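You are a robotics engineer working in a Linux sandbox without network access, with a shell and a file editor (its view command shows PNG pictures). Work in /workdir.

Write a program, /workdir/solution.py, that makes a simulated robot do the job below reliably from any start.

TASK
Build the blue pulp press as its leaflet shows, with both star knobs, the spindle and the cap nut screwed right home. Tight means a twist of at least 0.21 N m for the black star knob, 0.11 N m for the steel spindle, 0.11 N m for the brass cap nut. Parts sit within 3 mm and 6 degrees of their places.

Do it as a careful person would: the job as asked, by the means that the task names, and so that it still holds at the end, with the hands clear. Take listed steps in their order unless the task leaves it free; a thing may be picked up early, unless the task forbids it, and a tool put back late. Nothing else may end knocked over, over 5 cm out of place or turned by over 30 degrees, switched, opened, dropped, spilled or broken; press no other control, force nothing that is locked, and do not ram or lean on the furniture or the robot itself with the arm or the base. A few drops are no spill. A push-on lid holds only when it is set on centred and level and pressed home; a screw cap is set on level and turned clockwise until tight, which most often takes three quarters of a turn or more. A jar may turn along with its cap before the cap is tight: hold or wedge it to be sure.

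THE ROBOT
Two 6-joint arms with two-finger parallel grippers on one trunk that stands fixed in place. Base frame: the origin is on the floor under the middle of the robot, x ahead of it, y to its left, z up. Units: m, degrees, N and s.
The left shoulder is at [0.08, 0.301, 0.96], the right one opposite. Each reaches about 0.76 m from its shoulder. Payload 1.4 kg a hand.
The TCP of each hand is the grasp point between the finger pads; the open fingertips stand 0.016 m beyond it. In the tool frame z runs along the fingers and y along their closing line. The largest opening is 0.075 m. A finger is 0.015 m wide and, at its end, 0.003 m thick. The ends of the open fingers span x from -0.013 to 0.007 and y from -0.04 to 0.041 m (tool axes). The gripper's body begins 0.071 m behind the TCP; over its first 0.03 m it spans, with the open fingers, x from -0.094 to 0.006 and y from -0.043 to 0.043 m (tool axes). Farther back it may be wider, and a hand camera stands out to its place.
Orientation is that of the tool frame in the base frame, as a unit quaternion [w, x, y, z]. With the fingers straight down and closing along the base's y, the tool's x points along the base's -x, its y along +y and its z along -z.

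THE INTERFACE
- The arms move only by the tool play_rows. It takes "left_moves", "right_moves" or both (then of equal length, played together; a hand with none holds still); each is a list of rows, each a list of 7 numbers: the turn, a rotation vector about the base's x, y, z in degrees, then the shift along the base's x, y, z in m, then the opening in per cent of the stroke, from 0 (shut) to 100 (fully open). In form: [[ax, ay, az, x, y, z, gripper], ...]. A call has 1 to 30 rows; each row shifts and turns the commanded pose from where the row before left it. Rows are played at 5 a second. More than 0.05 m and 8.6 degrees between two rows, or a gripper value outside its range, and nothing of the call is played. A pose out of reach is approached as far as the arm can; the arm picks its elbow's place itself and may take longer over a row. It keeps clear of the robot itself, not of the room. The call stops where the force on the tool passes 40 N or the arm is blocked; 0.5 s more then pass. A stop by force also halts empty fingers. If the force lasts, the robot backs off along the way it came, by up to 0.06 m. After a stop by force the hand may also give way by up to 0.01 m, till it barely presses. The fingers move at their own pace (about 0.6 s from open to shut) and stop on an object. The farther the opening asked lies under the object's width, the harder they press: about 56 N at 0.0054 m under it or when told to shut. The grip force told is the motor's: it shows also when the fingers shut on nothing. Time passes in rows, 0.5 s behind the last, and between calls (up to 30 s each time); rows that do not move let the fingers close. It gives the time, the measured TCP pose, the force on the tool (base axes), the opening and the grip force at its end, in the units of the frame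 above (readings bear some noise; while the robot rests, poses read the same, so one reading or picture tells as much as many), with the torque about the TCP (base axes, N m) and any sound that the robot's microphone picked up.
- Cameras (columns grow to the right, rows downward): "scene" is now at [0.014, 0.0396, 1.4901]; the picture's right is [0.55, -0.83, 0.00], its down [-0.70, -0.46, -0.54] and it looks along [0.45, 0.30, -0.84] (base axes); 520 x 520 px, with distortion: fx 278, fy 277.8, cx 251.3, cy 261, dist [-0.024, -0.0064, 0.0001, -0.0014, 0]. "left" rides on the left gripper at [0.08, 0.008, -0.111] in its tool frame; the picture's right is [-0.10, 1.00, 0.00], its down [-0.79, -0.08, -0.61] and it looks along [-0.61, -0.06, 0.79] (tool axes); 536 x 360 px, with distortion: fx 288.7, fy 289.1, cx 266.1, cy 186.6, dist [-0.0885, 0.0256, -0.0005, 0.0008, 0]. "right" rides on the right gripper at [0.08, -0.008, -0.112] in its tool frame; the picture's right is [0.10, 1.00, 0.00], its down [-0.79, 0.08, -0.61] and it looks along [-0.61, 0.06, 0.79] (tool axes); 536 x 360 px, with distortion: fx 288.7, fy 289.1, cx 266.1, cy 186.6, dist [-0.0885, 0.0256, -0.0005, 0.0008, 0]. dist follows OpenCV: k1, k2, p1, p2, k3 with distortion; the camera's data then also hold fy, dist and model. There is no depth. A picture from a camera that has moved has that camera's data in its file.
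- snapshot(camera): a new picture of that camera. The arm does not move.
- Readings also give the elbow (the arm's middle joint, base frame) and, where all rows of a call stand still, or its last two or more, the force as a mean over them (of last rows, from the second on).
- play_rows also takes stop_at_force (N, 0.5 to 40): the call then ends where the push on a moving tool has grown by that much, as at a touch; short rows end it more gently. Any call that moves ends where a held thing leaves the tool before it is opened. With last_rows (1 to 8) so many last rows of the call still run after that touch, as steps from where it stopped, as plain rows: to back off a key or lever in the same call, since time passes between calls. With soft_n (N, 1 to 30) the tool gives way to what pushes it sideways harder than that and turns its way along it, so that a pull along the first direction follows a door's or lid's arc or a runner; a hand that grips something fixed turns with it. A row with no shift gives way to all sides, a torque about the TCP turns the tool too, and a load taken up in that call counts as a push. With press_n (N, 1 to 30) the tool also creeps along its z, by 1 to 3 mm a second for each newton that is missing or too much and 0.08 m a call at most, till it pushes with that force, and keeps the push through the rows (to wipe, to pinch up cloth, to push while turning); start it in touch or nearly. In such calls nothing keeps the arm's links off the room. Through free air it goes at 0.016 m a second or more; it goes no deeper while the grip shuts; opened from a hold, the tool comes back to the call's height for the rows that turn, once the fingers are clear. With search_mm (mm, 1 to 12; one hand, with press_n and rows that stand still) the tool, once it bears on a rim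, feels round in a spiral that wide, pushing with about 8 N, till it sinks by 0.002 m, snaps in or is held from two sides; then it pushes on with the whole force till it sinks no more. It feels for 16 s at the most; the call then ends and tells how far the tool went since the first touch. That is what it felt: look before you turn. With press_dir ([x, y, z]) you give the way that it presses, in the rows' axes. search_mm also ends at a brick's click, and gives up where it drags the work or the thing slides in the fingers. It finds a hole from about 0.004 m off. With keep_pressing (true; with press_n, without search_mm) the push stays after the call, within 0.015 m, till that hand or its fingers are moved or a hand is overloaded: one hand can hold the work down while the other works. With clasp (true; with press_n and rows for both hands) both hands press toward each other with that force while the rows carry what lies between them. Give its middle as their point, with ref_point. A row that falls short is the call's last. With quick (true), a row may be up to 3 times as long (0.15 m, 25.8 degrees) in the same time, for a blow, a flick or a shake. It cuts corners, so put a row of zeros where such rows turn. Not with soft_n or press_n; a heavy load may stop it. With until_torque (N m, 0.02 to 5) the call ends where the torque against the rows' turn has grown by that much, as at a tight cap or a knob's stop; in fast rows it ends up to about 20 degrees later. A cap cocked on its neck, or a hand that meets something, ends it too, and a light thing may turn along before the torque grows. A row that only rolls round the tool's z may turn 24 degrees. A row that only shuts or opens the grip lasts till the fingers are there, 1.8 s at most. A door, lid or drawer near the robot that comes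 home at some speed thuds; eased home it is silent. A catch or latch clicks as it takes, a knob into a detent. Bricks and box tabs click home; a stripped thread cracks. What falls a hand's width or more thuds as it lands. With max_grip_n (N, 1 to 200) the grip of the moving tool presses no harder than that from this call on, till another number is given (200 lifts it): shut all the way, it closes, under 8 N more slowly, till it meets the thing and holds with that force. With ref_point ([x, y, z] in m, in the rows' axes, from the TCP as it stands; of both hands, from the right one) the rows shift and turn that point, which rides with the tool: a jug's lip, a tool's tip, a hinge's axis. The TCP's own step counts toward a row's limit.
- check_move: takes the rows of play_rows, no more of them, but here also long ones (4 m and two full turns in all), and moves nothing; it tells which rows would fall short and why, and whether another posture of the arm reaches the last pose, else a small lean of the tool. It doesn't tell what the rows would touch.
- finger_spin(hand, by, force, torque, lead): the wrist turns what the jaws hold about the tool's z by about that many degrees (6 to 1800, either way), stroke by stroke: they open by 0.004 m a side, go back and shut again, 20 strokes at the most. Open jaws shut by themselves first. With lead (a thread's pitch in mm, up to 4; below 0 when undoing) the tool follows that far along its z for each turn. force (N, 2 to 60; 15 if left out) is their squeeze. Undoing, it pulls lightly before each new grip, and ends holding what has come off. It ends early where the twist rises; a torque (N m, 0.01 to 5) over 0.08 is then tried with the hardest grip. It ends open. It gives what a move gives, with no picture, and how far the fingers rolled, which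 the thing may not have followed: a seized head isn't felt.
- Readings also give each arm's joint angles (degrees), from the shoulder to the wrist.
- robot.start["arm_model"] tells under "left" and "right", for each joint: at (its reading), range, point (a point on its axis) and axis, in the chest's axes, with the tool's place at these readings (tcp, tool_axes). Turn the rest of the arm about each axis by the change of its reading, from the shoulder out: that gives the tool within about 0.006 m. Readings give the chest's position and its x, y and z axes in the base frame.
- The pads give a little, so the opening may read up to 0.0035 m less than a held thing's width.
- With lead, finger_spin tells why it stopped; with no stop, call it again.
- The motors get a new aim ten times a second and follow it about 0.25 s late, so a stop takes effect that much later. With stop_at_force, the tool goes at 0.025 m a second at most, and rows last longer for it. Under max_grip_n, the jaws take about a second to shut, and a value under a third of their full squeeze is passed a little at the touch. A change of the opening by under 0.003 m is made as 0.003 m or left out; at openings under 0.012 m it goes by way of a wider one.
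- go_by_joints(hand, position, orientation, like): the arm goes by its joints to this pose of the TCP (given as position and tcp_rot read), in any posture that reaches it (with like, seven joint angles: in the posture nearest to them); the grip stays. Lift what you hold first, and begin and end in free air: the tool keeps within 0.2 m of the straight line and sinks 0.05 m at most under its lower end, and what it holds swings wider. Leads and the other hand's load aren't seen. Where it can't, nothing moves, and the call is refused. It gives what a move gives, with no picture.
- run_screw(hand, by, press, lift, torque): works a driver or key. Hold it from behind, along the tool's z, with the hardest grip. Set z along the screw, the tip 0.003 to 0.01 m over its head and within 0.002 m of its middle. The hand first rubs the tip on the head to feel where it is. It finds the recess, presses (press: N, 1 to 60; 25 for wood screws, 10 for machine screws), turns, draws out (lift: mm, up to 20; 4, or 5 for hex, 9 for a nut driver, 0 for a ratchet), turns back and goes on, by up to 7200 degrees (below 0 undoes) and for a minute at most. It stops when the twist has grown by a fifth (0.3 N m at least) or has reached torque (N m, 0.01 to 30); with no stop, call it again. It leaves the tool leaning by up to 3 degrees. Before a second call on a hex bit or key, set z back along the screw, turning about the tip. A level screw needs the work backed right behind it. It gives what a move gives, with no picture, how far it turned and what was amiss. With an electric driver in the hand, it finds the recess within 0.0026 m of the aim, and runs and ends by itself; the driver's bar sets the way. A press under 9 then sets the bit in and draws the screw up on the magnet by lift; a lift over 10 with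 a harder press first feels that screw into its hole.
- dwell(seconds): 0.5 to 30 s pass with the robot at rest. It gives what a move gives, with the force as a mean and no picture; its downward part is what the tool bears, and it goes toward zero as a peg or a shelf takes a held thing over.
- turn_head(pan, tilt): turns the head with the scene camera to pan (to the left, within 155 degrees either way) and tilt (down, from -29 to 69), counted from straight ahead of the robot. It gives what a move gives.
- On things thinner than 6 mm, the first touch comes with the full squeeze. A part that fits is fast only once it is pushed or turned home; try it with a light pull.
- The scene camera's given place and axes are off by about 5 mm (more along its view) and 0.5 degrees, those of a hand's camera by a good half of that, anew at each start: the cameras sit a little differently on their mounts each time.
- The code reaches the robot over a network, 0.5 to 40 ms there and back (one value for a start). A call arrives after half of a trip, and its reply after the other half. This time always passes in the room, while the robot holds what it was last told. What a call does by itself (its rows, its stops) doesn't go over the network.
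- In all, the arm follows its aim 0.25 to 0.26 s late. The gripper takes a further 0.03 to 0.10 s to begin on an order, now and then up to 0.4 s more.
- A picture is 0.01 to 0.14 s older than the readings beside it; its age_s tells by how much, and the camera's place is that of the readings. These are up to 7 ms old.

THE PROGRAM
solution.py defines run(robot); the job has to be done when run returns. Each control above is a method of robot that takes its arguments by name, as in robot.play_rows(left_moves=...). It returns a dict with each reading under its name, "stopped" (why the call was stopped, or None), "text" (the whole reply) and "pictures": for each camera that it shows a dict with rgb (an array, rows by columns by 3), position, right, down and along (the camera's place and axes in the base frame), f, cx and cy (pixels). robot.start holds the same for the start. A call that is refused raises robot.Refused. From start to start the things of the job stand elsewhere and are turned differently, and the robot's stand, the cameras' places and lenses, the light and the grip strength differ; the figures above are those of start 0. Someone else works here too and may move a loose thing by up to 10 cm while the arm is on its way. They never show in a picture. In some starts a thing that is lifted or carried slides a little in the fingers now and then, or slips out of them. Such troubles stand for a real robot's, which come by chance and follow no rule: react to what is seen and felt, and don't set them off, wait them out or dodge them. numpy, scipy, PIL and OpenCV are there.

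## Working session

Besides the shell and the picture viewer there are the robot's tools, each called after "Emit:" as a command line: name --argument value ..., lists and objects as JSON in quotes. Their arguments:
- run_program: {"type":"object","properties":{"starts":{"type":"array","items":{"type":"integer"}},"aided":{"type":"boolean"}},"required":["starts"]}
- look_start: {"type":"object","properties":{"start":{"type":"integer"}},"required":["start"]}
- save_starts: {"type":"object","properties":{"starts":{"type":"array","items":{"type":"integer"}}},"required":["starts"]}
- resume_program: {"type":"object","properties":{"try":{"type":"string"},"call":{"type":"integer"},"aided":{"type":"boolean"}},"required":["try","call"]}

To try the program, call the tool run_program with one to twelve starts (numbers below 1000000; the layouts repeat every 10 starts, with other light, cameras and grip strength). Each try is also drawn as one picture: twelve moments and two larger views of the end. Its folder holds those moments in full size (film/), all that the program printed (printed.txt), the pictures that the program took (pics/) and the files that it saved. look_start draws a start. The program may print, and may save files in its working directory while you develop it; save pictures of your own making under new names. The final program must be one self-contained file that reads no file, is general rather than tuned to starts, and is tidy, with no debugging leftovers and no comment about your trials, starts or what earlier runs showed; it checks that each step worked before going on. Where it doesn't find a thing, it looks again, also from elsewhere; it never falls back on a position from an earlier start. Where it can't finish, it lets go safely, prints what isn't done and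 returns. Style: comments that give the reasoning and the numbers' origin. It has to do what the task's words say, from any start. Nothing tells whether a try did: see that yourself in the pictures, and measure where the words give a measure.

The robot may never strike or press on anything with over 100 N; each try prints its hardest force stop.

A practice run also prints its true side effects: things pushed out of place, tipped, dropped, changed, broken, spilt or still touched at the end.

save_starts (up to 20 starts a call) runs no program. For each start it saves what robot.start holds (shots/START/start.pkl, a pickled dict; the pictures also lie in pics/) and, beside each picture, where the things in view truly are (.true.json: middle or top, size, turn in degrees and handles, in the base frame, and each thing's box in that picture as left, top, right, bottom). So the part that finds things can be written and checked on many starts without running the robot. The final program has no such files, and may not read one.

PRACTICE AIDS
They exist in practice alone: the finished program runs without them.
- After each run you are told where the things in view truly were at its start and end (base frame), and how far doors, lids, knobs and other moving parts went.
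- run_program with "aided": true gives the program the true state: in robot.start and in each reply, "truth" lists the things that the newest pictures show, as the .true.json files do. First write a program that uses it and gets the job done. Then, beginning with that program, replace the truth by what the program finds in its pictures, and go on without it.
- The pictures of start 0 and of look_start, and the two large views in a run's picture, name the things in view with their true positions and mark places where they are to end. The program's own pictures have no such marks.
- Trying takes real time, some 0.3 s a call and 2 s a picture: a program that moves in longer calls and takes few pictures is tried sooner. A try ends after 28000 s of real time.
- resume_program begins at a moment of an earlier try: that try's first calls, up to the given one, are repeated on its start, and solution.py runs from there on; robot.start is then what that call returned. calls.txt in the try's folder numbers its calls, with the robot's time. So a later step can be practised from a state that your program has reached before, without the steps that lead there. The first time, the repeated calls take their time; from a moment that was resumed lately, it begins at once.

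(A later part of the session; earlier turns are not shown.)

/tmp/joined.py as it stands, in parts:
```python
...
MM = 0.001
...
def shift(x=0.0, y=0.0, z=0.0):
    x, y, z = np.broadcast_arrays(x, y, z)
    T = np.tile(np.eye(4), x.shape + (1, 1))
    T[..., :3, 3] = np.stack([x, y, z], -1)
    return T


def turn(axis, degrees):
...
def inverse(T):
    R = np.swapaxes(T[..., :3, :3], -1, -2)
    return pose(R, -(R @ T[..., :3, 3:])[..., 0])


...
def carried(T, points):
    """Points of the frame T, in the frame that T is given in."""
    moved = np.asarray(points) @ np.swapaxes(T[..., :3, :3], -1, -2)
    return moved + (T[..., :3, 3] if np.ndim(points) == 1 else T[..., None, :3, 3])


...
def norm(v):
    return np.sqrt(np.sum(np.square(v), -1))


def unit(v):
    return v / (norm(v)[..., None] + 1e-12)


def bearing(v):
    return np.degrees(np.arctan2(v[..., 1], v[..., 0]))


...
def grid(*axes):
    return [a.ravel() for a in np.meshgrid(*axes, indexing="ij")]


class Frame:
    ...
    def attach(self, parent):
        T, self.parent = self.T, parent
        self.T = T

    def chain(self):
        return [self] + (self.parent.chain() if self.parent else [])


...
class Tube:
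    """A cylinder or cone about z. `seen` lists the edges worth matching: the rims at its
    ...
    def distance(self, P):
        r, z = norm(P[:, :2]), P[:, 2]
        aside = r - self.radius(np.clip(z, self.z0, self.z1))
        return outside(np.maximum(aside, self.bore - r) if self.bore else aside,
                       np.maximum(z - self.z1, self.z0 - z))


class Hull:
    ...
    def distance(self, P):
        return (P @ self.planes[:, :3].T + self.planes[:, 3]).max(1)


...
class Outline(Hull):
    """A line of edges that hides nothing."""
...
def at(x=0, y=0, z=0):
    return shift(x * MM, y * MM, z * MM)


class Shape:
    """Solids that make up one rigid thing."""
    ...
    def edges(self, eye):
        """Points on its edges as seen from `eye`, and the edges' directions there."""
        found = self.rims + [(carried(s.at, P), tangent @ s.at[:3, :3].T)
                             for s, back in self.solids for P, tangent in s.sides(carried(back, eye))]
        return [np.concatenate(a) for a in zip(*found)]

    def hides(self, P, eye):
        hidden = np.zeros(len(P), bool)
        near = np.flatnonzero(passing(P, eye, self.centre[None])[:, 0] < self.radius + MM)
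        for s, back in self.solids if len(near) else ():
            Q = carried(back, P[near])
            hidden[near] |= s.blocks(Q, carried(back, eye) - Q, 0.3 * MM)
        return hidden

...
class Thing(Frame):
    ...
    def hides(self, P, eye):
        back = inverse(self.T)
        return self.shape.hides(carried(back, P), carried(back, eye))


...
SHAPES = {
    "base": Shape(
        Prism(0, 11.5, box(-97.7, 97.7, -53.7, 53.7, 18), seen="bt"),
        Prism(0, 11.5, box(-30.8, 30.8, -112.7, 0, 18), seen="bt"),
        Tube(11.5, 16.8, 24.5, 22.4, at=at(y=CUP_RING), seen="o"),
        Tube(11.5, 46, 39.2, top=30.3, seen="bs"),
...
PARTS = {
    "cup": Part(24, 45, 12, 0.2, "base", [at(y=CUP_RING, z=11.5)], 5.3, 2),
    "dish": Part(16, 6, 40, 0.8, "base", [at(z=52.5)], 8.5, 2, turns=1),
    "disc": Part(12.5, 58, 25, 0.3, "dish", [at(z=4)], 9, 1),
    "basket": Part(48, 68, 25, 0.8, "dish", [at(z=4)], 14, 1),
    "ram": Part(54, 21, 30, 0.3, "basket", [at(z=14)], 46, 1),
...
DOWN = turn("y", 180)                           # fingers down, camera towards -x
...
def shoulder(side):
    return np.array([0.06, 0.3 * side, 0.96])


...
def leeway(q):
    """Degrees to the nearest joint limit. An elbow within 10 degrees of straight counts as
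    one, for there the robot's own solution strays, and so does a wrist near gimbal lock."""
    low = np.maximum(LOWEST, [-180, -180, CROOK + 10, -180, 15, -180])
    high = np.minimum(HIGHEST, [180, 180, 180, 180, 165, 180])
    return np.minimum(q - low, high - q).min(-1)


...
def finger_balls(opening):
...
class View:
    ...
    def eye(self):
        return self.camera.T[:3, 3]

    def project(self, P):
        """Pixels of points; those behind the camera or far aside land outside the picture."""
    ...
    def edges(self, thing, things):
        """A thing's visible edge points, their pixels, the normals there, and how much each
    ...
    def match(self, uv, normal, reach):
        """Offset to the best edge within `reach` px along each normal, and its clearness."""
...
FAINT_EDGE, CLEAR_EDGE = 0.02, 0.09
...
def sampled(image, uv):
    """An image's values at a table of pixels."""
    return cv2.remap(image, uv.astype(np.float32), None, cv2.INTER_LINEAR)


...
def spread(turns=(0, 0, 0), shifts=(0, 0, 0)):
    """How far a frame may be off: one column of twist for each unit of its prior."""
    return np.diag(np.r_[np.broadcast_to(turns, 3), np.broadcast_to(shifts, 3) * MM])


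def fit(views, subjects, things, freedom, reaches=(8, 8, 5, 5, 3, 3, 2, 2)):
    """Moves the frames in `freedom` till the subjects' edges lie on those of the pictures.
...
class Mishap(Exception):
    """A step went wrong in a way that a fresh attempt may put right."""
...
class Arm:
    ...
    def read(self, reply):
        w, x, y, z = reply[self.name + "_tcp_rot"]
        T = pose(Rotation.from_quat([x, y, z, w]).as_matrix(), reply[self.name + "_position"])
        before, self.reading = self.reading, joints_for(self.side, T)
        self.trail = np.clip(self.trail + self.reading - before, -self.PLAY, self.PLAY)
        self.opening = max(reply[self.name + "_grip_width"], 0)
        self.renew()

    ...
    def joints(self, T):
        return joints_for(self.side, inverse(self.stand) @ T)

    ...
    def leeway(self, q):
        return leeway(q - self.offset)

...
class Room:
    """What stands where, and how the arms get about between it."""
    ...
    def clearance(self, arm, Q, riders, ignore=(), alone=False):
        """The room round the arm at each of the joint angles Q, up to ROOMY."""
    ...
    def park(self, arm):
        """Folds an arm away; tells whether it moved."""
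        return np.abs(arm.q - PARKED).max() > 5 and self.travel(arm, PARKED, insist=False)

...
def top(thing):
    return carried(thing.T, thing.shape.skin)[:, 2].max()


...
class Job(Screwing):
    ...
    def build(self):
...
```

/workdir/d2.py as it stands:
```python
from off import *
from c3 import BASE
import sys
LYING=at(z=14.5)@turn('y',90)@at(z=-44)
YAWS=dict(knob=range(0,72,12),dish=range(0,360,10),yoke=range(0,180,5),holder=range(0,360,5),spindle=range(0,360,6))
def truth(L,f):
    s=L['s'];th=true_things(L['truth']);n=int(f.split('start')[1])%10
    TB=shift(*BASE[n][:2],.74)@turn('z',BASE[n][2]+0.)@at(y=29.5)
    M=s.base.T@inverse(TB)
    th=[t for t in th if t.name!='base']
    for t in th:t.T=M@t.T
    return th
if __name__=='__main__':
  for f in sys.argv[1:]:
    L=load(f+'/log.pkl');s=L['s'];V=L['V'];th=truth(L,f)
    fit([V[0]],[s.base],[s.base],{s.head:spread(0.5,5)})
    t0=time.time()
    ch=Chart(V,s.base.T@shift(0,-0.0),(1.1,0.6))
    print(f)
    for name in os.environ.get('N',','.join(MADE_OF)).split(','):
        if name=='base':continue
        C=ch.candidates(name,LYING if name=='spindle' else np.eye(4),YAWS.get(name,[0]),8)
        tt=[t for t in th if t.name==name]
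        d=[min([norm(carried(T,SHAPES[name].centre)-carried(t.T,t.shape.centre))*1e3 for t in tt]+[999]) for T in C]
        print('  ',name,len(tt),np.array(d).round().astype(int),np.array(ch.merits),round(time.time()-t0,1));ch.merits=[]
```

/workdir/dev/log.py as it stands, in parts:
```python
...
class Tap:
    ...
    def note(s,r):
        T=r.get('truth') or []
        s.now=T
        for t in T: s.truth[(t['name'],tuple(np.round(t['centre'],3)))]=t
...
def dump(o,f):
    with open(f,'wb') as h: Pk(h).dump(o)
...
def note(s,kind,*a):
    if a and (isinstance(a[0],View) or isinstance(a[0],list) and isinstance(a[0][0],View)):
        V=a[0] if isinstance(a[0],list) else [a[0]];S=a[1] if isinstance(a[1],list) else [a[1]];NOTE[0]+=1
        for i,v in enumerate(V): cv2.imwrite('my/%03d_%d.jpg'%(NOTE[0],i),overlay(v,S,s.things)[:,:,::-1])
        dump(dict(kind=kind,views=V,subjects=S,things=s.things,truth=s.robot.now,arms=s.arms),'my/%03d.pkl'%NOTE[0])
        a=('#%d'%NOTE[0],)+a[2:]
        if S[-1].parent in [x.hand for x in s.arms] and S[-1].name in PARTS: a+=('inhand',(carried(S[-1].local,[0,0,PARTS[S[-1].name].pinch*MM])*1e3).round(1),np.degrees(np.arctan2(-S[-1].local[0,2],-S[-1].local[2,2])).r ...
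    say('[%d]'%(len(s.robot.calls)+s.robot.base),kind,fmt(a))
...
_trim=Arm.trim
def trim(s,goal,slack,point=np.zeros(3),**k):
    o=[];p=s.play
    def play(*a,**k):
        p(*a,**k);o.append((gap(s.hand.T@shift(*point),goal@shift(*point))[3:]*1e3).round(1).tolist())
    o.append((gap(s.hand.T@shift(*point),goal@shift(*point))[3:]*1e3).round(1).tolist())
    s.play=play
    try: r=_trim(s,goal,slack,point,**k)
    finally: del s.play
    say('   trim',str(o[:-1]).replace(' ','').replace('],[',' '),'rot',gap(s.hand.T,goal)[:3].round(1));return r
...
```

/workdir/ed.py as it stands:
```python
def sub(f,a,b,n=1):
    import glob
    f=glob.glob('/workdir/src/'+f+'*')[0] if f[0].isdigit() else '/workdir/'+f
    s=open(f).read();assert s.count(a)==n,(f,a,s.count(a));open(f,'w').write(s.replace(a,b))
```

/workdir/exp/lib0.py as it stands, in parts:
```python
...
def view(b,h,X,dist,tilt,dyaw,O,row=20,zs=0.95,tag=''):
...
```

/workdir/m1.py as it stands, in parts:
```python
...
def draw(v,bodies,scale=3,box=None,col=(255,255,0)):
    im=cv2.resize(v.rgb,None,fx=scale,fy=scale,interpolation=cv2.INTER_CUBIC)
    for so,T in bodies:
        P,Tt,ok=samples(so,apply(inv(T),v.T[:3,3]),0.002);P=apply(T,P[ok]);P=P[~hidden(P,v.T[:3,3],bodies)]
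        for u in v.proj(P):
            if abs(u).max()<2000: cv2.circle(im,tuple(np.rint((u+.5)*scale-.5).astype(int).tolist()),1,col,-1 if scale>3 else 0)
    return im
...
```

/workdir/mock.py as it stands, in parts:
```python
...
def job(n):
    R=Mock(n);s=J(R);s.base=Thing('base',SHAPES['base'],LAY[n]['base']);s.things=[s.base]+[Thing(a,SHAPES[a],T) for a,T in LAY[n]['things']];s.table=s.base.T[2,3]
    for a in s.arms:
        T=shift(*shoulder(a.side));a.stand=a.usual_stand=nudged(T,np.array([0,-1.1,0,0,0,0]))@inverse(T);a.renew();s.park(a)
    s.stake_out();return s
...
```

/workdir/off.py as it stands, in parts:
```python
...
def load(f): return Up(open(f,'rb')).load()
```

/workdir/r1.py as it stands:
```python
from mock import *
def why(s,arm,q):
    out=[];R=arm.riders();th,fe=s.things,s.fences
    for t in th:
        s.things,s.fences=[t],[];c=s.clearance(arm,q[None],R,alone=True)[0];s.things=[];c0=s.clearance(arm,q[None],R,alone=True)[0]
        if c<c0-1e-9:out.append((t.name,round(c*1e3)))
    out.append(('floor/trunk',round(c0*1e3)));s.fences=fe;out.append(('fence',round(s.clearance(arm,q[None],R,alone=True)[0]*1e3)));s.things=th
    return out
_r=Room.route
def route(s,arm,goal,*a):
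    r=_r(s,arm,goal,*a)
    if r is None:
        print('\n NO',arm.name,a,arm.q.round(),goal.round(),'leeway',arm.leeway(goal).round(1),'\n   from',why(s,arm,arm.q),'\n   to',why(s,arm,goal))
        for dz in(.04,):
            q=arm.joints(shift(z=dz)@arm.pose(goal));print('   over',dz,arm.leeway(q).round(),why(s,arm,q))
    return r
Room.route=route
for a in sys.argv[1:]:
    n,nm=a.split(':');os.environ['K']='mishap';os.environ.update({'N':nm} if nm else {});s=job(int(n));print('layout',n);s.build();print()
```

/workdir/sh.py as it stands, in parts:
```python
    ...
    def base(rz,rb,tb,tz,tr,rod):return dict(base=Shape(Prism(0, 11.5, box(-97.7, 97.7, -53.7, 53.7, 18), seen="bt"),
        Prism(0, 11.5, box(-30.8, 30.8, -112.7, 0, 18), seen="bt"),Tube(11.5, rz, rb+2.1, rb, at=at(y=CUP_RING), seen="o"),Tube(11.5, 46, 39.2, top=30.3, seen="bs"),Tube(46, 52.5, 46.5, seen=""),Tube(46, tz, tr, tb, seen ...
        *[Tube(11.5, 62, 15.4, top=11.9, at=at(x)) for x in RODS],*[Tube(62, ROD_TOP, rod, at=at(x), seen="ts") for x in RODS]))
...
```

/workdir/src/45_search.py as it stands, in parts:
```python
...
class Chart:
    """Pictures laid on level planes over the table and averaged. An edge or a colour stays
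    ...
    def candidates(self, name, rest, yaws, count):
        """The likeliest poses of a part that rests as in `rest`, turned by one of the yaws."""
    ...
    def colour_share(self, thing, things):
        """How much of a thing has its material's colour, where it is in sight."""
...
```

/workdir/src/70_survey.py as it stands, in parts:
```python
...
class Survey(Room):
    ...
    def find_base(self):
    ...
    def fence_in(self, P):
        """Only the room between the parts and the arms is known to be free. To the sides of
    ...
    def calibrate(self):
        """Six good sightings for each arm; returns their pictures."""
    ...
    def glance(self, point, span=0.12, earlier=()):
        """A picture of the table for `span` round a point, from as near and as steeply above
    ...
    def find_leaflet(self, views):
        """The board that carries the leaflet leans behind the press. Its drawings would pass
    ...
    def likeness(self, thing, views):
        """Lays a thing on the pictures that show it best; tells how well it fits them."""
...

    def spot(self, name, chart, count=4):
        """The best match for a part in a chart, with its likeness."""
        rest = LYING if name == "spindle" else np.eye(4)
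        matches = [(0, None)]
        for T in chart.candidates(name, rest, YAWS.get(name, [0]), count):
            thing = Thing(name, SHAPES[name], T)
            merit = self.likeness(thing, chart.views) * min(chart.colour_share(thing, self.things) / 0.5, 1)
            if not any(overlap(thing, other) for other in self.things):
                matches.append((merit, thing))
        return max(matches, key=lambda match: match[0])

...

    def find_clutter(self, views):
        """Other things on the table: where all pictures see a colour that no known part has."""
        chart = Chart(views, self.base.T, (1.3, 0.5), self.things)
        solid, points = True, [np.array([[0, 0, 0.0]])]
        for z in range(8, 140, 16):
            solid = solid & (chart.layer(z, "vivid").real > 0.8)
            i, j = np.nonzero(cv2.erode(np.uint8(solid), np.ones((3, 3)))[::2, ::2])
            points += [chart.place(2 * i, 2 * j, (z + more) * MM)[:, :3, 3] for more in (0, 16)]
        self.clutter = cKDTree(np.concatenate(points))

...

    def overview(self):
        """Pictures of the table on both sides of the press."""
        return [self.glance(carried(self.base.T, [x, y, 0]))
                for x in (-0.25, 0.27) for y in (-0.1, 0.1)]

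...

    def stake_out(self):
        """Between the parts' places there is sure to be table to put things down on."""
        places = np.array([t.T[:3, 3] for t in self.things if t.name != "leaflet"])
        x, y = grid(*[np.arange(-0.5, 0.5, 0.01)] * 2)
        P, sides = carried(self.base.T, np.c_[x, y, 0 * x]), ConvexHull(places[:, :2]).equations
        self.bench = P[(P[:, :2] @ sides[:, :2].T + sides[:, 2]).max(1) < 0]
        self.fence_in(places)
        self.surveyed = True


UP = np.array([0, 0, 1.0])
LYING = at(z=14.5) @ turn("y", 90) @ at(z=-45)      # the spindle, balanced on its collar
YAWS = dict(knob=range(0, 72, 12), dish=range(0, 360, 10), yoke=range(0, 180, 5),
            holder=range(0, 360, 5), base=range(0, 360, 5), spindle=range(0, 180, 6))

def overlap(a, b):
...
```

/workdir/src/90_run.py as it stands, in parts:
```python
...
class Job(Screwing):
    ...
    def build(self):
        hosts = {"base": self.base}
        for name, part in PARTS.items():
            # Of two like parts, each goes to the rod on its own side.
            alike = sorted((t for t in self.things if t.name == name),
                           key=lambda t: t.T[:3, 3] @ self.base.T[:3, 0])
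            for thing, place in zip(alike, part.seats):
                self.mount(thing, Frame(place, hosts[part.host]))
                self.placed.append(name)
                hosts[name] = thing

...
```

View /workdir/pics/a.png

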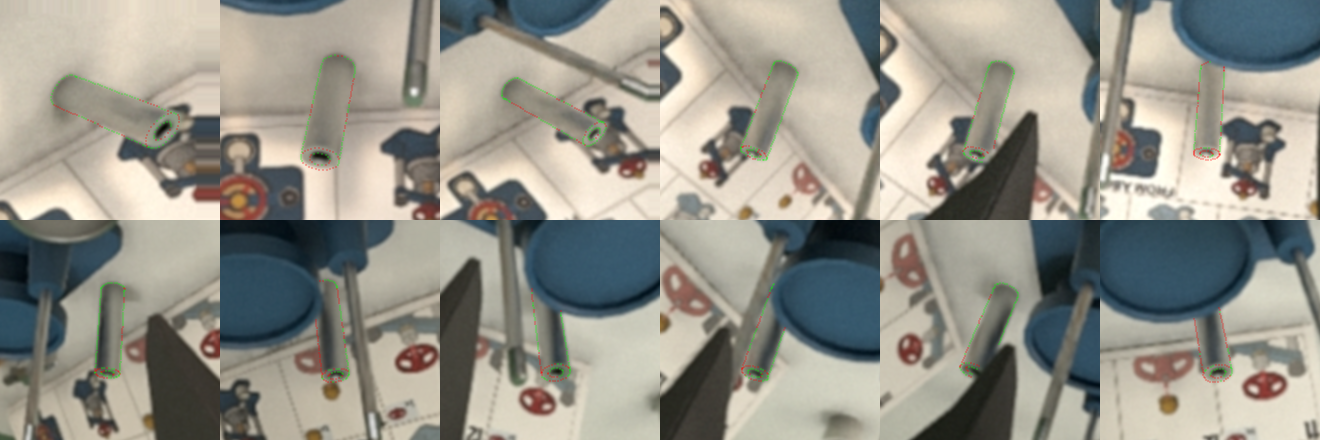

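```bash
cd /workdir && cat >> src/45_search.py <<'EOF'


# The spindle mirrors the table, so its outline is faint. But its highlights run round the
# thread and along collar and shaft, and next to it the picture is quiet.
HIGHLIGHTS = Shape(
    *[solid for solid, _ in SHAPES["spindle"].solids],
    *[Tube(z, z + 1, 6.6, seen="b") for z in range(4, 36, 4)],
    *[Outline([(r, 0, z0), (r, 0, z1)], turn("z", a))
      for r, z0, z1, step in ((14.3, 38, 52, 36), (5, 55, 75, 60)) for a in range(0, 360, step)])
HALO = Shape(Tube(-4, 33, 10.5), Tube(33, 57, 18.5), Tube(57, 90, 8.5))


def spindle_merits(view, things, poses, moves):
    """A table of the evidence for the spindle at each pose, shifted by each of the moves.
    It counts in edge samples: about 60 in a good close view, and up to 25 by chance."""
    gx, gy = view.slope
    xx, yy, xy = (cv2.GaussianBlur((a * b).sum(2), (0, 0), 1)
                  for a, b in ((gx, gx), (gy, gy), (gx, gy)))
    energy = (xx + yy) / 2
    lines = np.dstack([(xx - yy) / 2, xy]) / (energy + (1.5 * FAINT_EDGE) ** 2)[..., None]
    busy = energy / (energy + (2 * FAINT_EDGE) ** 2)
    merits = np.zeros((len(poses), len(moves)))
    for merit, T in zip(merits, poses):
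        marks, halo = Thing("", HIGHLIGHTS, T), Thing("", HALO, T)
        P, _, normal, share = view.edges(marks, things + [marks])
        if len(P):
            twice = np.radians(2 * bearing(normal[::2]))
            seen = sampled(lines, view.project(P[::2] + moves[:, None]))
            merit += (seen[..., 0] * np.cos(twice) + seen[..., 1] * np.sin(twice) - 0.1) @ share[::2] * 2
        P, _, _, share = view.edges(halo, things)
        outline = np.flatnonzero(~halo.hides(P + (P - view.eye) / 2, view.eye))[::3]
        if len(outline):
            merit -= (sampled(busy, view.project(P[outline] + moves[:, None])) - 0.2) @ share[outline] * 3
    return merits
EOF
cat > e.py <<'EOF'
from ed import sub
a=open('src/70_survey.py').read()
i=a.index('    def spot(');j=a.index('    def find_clutter')
a=a[:i]+'''    def named(self, name):
        return [t for t in self.things if t.name == name]

    def vacant(self, thing):
        """Whether a thing could lie there: in front of the leaflet, and not inside another."""
        behind = any(carried(inverse(t.T), thing.T[:3, 3])[1] > 0.02 for t in self.named("leaflet"))
        return not behind and not any(overlap(thing, other) for other in self.things)

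    def spot(self, name, chart):
        """The part that a chart shows, or None. Where the part truly is, at least 0.43 of
        its edges were found in trials; chance matches stayed below that."""
        if name == "spindle":
            return self.spot_spindle(chart)
        guesses = [Thing(name, SHAPES[name], T)
                   for T in chart.candidates(name, np.eye(4), YAWS.get(name, [0]), 12)]
        matches = [(0.425, None)]
        for thing in list(filter(self.vacant, guesses))[:4]:
            merit = self.likeness(thing, chart.views) * min(chart.colour_share(thing, self.things) / 0.5, 1)
            matches += [(merit, thing)] * self.vacant(thing)
        self.note("spot", name, [m for m, _ in matches[1:]])
        return max(matches, key=lambda match: match[0])[1]

    def match_spindle(self, views, point, reach):
        """The spindle's best pose within `reach` mm of a point on the table, and its merit.
        It may lie on the table or on the holder's plate, or stand in the holder's socket."""
        x, y = grid(*[np.arange(-reach, reach + 1, 2) * MM] * 2)
        moves, poses = np.c_[x, y, 0 * x], shift(*point) @ turn("z", np.arange(0, 360, 6)) @ LYING
        for holder in self.named("holder"):
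            on_plate = holder.shape.distance(carried(inverse(holder.T), point + moves + 3 * MM * UP)) < 0
            moves[on_plate, 2] = 7.5 * MM
        matches = []
        for poses, moves in [(poses, moves)] + [
                ([t.T @ at(y=52, z=10)], np.zeros((1, 3))) for t in self.named("holder")]:
            merits = sum(spindle_merits(view, self.things, poses, moves) for view in views)
            i, j = np.unravel_index(merits.argmax(), merits.shape)
            matches.append((merits[i, j], Thing("spindle", SHAPES["spindle"], shift(*moves[j]) @ poses[i])))
        return max(matches, key=lambda match: match[0])

    def spot_spindle(self, chart):
        """From afar it is no more than a glint: so the hand goes for a close look at each."""
        places = [T @ inverse(LYING) for T in chart.candidates("spindle", LYING, range(0, 180, 6), 12)
                  if self.vacant(Thing("spindle", SHAPES["spindle"], T))]
        points, seen, best = [T[:3, 3] for T in places], [], (8, None)
        points.sort(key=lambda p: norm(p - self.base.T[:3, 3]) > 0.36)      # bottles glint, too
        for point in points[:6] + [carried(t.T, [0, 0.052, 0]) for t in self.named("holder")]:
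            if best[0] < 45 and all(norm(point - p) > 0.03 for p in seen):
                seen.append(point)
                views = [self.glance(point, 0.06)]
                merit, thing = self.match_spindle(views, point, 36)
                if merit > 5:
                    views.append(self.glance(spot_under(thing, self.table), 0.05, views))
                    merit, thing = self.match_spindle(views, point, 36)
                    fit(views, [thing], self.things + [thing], {thing: spread((0, 0, 3), (2, 2, 0))}, (4, 3, 2))
                self.note("spindle", views, [thing], merit)
                if merit > best[0] and not any(overlap(thing, t) for t in self.things if t.name != "holder"):
                    best = merit, thing
        return best[1]

    def chart(self, views, origin, size, boldly=False):
        """What is known is left out of the pictures. But the spindle may lie on the holder,
        and a part that is still missing may stand in front of the leaflet's drawings."""
        kept = ("holder", "leaflet") if boldly else ("holder",)
        return Chart(views, origin, size, [t for t in self.things if t.name not in kept])

'''+a[j:]
i=a.index('    def overview(');j=a.index('    def stake_out')
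a=a[:i]+'''    def overview(self, earlier=()):
        """Pictures of the table on both sides of the press, and behind it if it's not the
        first time."""
        places = [(x, y) for x in (-0.25, 0.27) for y in (-0.1, 0.1)]
        if earlier:
            places = (places + [(-0.06, 0.1), (0.06, 0.1)]) + self.dice.uniform(-0.04, 0.04, (6, 2))
        return [self.glance(carried(self.base.T, [x, y, 0]), earlier=earlier[-6:]) for x, y in places]

    def find_again(self, thing):
        """Looks for a thing that has been moved or dropped: round its last place from two
        sides, then all over the table."""
        group = [t for t in self.things if thing in t.chain()]
        last, views = spot_under(thing, self.table), []
        self.things = [t for t in self.things if t not in group]
        try:
            for attempt in range(4):
                wide = attempt > 1
                views += self.overview(views) if wide else [self.glance(last, earlier=views)]
                region = (self.base.T, TABLE) if wide else (shift(*last), (0.34, 0.34))
                for boldly in (False, True):
                    found = self.spot(thing.name, self.chart(views, *region, boldly))
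                    self.note("again", views[-1:], [found or thing], bool(found))
                    if found:
                        thing.parent, thing.local = None, found.T
                        self.extent = np.r_[self.extent, [thing.T[:3, 3]]]
                        self.fence_in(self.extent)
                        return
            raise Mishap(f"the {thing.name} is nowhere to be seen")
        finally:
            self.things += group

    def survey(self):
        for arm in self.arms:
            self.park(arm)
        views = [self.find_base()] + self.calibrate()
        fit(views[:1], [self.base], self.things, {self.head: spread(0.5, 5)})
        views += self.overview()
        self.find_leaflet(views)
        for attempt in range(6):
            # Each round leaves out what the ones before have found: the faintest parts come last.
            for names in (("yoke", "holder", "ram", "wheel", "knob", "nut", "dish", "basket", "disc"),
                          ("cup", "pillar")):
                chart = self.chart(views, self.base.T, TABLE, boldly=attempt % 2)
                for name in names:
                    for _ in range(self.lacking(name)):
                        self.things += filter(None, [self.spot(name, chart)])
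            if not any(self.lacking(name) for name in PARTS if name != "spindle"):
                break
            if attempt % 2:
                views += self.overview(views)
        self.find_clutter(views)
        for attempt in range(3):
            if self.lacking("spindle"):
                views += self.overview(views) if attempt else []
                self.things += filter(None, [self.spot("spindle", self.chart(views, self.base.T, TABLE))])
        self.stake_out()
        return views

    def lacking(self, name):
        return (len(PARTS[name].seats) if name in PARTS else 1) - len(self.named(name))

'''+a[j:]
a=a.replace('''        places = np.array([t.T[:3, 3] for t in self.things if t.name != "leaflet"])
''','''        self.extent = np.array([t.T[:3, 3] for t in self.things if t.name != "leaflet"])
''').replace('ConvexHull(places[:, :2])','ConvexHull(self.extent[:, :2])').replace('self.fence_in(places)','self.fence_in(self.extent)')
a=a.replace(''', spindle=range(0, 180, 6))''',''')
TABLE = (0.9, 0.48)     # the region round the press that is searched for parts


def spot_under(thing, table):
    return np.r_[carried(thing.T, thing.shape.centre)[:2], table]''')
open('src/70_survey.py','w').write(a)
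sub('dev/log.py','''def trim(s,goal,slack,point=np.zeros(3),**k):''','''def trim(s,goal,slack,point=np.zeros(3),*aa,**k):''')
sub('dev/log.py','''r=_trim(s,goal,slack,point,**k)''','''r=_trim(s,goal,slack,point,*aa,**k)''')
sub('90','''            alike = sorted((t for t in self.things if t.name == name),
                           key=lambda t: t.T[:3, 3] @ self.base.T[:3, 0])
''','''            alike = sorted(self.named(name), key=lambda t: t.T[:3, 3] @ self.base.T[:3, 0])
            if self.lacking(name):
                raise Mishap(f"a {name} is nowhere to be seen")
''')
EOF
python3 e.py; cat > mk_lay.py <<'EOF'
from d2 import *
out={};SP=pickle.load(open('sp2.pkl','rb'))
for n in range(10):
    f='runs/019_start2%d'%n;L=load(f+'/log.pkl');s=L['s'];th=truth(L,f);things=[t for t in s.things if t.name not in('base','spindle')]
    if n in(6,7):
        P=[t for t in things if t.name=='pillar'];P[1].T=max([t for t in th if t.name=='pillar'],key=lambda t:norm(t.T[:3,3]-P[0].T[:3,3])).T
        s.things=[t for t in s.things if t.name!='spindle' and t is not P[1]];s.note=lambda *a:print(a)
        print(n,s.spot('pillar',s.chart(L['V'],s.base.T,TABLE,True)).T[:3,3]-P[1].T[:3,3])
    out[n]=dict(base=s.base.T,things=[(t.name,t.T) for t in things]+[('spindle',SP[20+n])])
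pickle.dump(out,open('lays.pkl','wb'))
EOF
python3 mk_lay.py; N=spindle K=plan,staging,mishap python3 mock.py 0 1 2 3 4 5 6 7 8 9 | sed 's/pla //g; s/True//g; s/\.0 / /g'
```

```text
('spot', 'pillar', [np.float64(0.6961703837111408), np.float64(0.163485470247053), np.float64(0.12625915785663652), np.float64(0.07142247668751893)])
6 [0. 0. 0.]
('spot', 'pillar', [np.float64(0.5467129345345993), np.float64(0.09864085677772964), np.float64(0.07515932217101877), np.float64(0.087555160593062)])
7 [ 0. -0.  0.]
layout 0
sta 0.42 0.39 0.6 | spindle 0.42 0 -45 180 292.5  |   t 410 calls 169 pics 19 cpu 8
layout 1
sta 0.09 0.28 0.6 | spindle 0.36 1 -85 195 180 False | spindle 0.6 0 65 15 22.5  |   t 407 calls 166 pics 24 cpu 6
layout 2
mis no hand gets at the spindle | mis no hand gets at the spindle | FAIL spindle
  t 5 calls 2 pics 0 cpu 0
layout 3
sta 0 0.34 0.6 | spindle 0.53 1 180 180 202.5 False | spindle 0.59 1 65 337.5 157.5  |   t 362 calls 137 pics 22 cpu 5
layout 4
sta 0.28 0.43 0.6 | spindle 0.87 1 180 210 202.5 False | spindle 0.59 1 65 7.5 157.5  | mis no clear way for the right arm |   t 396 calls 161 pics 24 cpu 5
layout 5
sta 0 0.43 0.6 | spindle 0.87 1 185 150 157.5 False | spindle 0.6 1 65 352.5 157.5  |   t 360 calls 143 pics 23 cpu 5
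layout 6
sta 0 0.19 0.59 | spindle 0.2 1 140 345 0 False | spindle 0.53 1 70 345 165  |   t 433 calls 179 pics 25 cpu 5
layout 7
sta 0 0.39 0.6 | spindle 0.69 1 185 150 157.5 False | spindle 0.6 1 65 352.5 157.5  | mis no clear way for the left arm |   t 388 calls 146 pics 23 cpu 5
layout 8
sta 0 0.23 0.57 | spindle 0.27 1 -60 187.5 180 False | spindle 0.57 1 70 7.5 82.5  |   t 368 calls 144 pics 23 cpu 5
layout 9
sta 0 0.44 0.6 | spindle 0.88 0 185 172.5 157.5 False | spindle 0.6 0 65 15 7.5  |   t 349 calls 151 pics 23 cpu 5
```

```bash
cd /workdir && cat > rk.py <<'EOF'
from mock import *
def prep(n,name):
    s=job(n);os.environ['N']='none';hosts={'base':s.base}
    for nm,part in PARTS.items():
        if nm==name:break
        for t,pl in zip(s.named(nm),part.seats):t.attach(s.base);t.T=hosts[part.host].T@pl;hosts[nm]=t
    return s,s.named(name)[0]
if __name__=='__main__':
  for n,name in((2,'spindle'),(9,'wheel')):
    s,thing=prep(n,name);centre=carried(thing.T,thing.shape.centre)
    arm=min(s.arms,key=lambda a:norm(shoulder(a.side)-centre));N=300000;draw=lambda a,b:s.dice.uniform(a,b,N)
    pull=unit((shoulder(arm.side)-centre)*[1,1,0]);A=np.c_[draw(-50,50),draw(30,85),draw(-115,115)]
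    T=turn('z',bearing(-pull)+A[:,0])@turn('y',-A[:,1])@DOWN@turn('z',A[:,2]);r=thing.shape.radius
    tip=np.c_[centre[0]+draw(-r,r),centre[1]+draw(-r,r),draw(s.table+.003,top(thing))];T[:,:3,3]=tip-.016*T[:,:3,2]
    ok=(arm.leeway(arm.joints(T))>0)&(arm.leeway(arm.joints(shift(z=.02)@T))>0);T,A,tip=T[ok],A[ok],tip[ok];B=finger_balls(0.)[:30]
    def depth(T):return (thing.shape.distance(carried(inverse(thing.T)@T,B[:,:3]).reshape(-1,3)).reshape(len(T),-1)-B[:,3]).min(1)
    print(name,len(T));ok=depth(T)>.0015;T,A,tip=T[ok],A[ok],tip[ok];bite=-depth(shift(*pull*.012)@T);ok=bite>.001;T,A,tip,bite=T[ok],A[ok],tip[ok],bite[ok];print(len(T))
    c=s.clearance(arm,arm.joints(T),finger_balls(0.),[thing],True);ok=c>.004;print(ok.sum())
    for i in np.argsort(-bite*ok)[:8]:print(A[i].round(),((tip[i]-centre)@np.array([-pull,np.cross(UP,-pull),UP]).T*1e3).round(),round(bite[i]*1e3,1),round(c[i]*1e3),arm.joints(T[i]).round())
EOF
python3 rk.py; python3 r1.py 4:spindle 7:spindle | cut -c1-250
```

```text
spindle 116174
514
9
[ 33.  57. -36.] [ -9. -22.  -4.] 4.6 6 [ 10.  86.  33.  13.  57. -61.]
[  9.  45. 114.] [ -6. -22.  -3.] 3.1 13 [  9.  90.  24.  23.  77. 101.]
[ 33.  61. -62.] [  7. -28.  -8.] 1.6 6 [ 10.  87.  37.   3.  55. -85.]
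[  6.  50. 105.] [ -3. -27.  -8.] 1.5 7 [ 9. 86. 37.  9. 79. 96.]
[ 5. 66. 98.] [ 33. -14.   6.] 1.5 7 [11. 95. 29. -9. 79. 93.]
[ 32.  67. -67.] [  7. -26.  -4.] 1.4 10 [ 10.  85.  48. -13.  54. -84.]
[ 34.  61. -65.] [ 10. -28. -10.] 1.3 4 [ 10.  91.  30.   7.  54. -89.]
[ 38.  56. -56.] [ -9. -26.   1.] 1.2 14 [ 10.  84.  35.  14.  53. -86.]
wheel 79528
163
3
[20. 67. 83.] [-17.  -8.  -3.] 2.2 7 [ 16.  94.  32.  -9. 118. -70.]
[22. 65. 48.] [-16.  14.  -0.] 1.4 6 [ 12.  91.  31.  -4. 116. -35.]
[ 42.  63. -63.] [-16. -11.  -1.] 1.4 10 [ 14.  89.  34.   7. 133.  92.]
[-47.  72.  53.] [-15. -16.  -2.] 1.5 -37 [ -3.  93.  32.  -4.  39. -77.]
[25. 69. 14.] [-14. -10.   1.] 1.2 -30 [ 14.  90.  34.  -8. 121.  -1.]
[ -2.  58. -20.] [-9. 21. -1.] 2.0 -17 [ 1. 88. 31.  4. 85. 17.]
[-14.  57.  39.] [-18.  -2.  -1.] 1.8 -24 [  5.  82.  44.  -1.  78. -47.]
[-13.  66.  22.] [ -7. -22.  -1.] 2.2 -35 [  6.  83.  48. -16.  79. -27.]
layout 4
mis no clear way for the right arm | 
layout 7
mis no clear way for the left arm | 
```

```bash
cd /workdir && sed -i 's/s,thing=prep(n,name);centre/s,thing=prep(n,name) if 0 else (lambda s:(s,s.named(name)[0]))(job(n));print(s.holds(thing,thing.T).max());centre/' rk.py && python3 rk.py; python3 - <<'EOF'
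import os;os.chdir('/workdir')
from rk import *
import traceback
for n in (4,7):
    s=job(n);os.environ['N']='spindle';os.environ['K']='strokes,plan'
    _t=Room.travel
    def tr(s,arm,goal,insist=True):
        try:return _t(s,arm,goal,insist)
        except Mishap: print(goal.round(),arm.leeway(goal),traceback.extract_stack()[-2][2:]);raise
    s.travel=lambda *a,**k:tr(s,*a,**k);s.build();print()
EOF
```

```text
0.0
spindle 116167
514
31
[ 33.  57. -36.] [ -9. -22.  -4.] 4.6 9 [ 10.  86.  33.  13.  57. -61.]
[  9.  45. 114.] [ -6. -22.  -3.] 3.1 13 [  9.  90.  24.  23.  77. 101.]
[ -6.  57. 100.] [  9. -27.  -8.] 2.7 4 [ 12.  83.  49.  -8.  90. 101.]
[ 13.  69. 103.] [19. -9. 13.] 2.4 4 [  9.  93.  36. -15.  69.  95.]
[ 30.  45. -85.] [ -6. -22.   4.] 2.1 5 [  13.   87.   26.   29.   66. -110.]
[ 8. 63. 94.] [ 12. -15.  13.] 2.0 8 [ 10.  85.  44. -10.  76.  86.]
[ 32.  56. -52.] [ -4. -22.  -0.] 2.0 10 [ 11.  83.  38.  10.  59. -75.]
[ 0. 63. 95.] [ 27. -19.   5.] 1.8 7 [ 12.  89.  39. -10.  84.  92.]
0.0
wheel 79522
163
14
[-14.  43.  76.] [-24.   1.  -5.] 3.0 6 [  6.  89.  24.  25.  81. -86.]
[ 4. 56. 58.] [-14. -12.  -5.] 2.6 6 [ 11.  88.  33.   4.  98. -52.]
[ -0.  48. -76.] [-23.   5.  -4.] 2.5 6 [ 0. 87. 32. 15. 86. 73.]
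[ 23.  52. -44.] [-21.   2.  -2.] 2.5 5 [  7.  85.  33.  13. 109.  59.]
[-4. 47. 77.] [-21.  -9.  -4.] 2.4 9 [  9.  87.  32.  16.  90. -77.]
[20. 67. 83.] [-17.  -8.  -3.] 2.2 7 [ 16.  94.  32.  -9. 118. -70.]
[ 3. 54. 68.] [-21.  -4.  -2.] 1.8 10 [ 10.  84.  41.   3.  97. -63.]
[ 33.  54. -94.] [-20.   1.  -3.] 1.7 5 [  9.  82.  47.   5. 119. 118.]
pla spindle 0.87 1 180 210.0 202.5 False | pla spindle 0.59 1 65 7.5 157.5 True | str spindle 0.38 1 60 187.5 127.5 | [ 17.  61.  21.  82.  31. -71.] -2.983895414694363 ('<lambda>', '')
str spindle 0.36 0 55 112.5 112.5 | 
pla spindle 0.69 1 185 150.0 157.5 False | pla spindle 0.6 1 65 352.5 157.5 True | str spindle 0.39 0 60 127.5 135.0 | [ 44.  61.  14.  92. 148.  74.] -10.0 ('<lambda>', '')
str spindle 0.36 0 50 120.0 120.0 | 
```

```bash
cd /workdir && ls && wc -l src/*.py dev/*.py
```

```text
F.pkl
G.pkl
build.py
c1.py
c2.py
c3.py
c4.py
c5.py
cams.pkl
cams2.pkl
cl.py
d1.py
d2.py
d3.py
d4.py
d5.py
d6.py
d7.py
d8.py
d9.py
dev
e.py
ed.py
exp
kin.py
lay.py
lay2.py
lays.pkl
m1.py
m2.py
m3.py
m4.py
m5.py
m6.py
m7.py
mk_lay.py
mock.py
off.py
old
p1.py
p2.py
p3.py
pics
plot.py
r1.py
resume.txt
rk.py
runs
s1.py
s2.py
s3.py
s4.py
s5.py
s6.py
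s7.py
s8.py
sh.py
sh2.py
sheet.py
shots
solution.py
sp.pkl
sp2.pkl
src
start0
util.py
v.py
   342 src/10_shapes.py
    88 src/20_parts.py
   140 src/30_kinematics.py
   173 src/40_vision.py
   192 src/45_search.py
   217 src/50_arm.py
   166 src/60_room.py
   325 src/70_survey.py
   157 src/75_planning.py
   242 src/80_handling.py
    55 src/85_screwing.py
    98 src/90_run.py
   103 dev/log.py
    29 dev/t_go.py
    41 dev/t_knob.py
    26 dev/t_settle.py
    19 dev/t_survey.py
  2413 total
```

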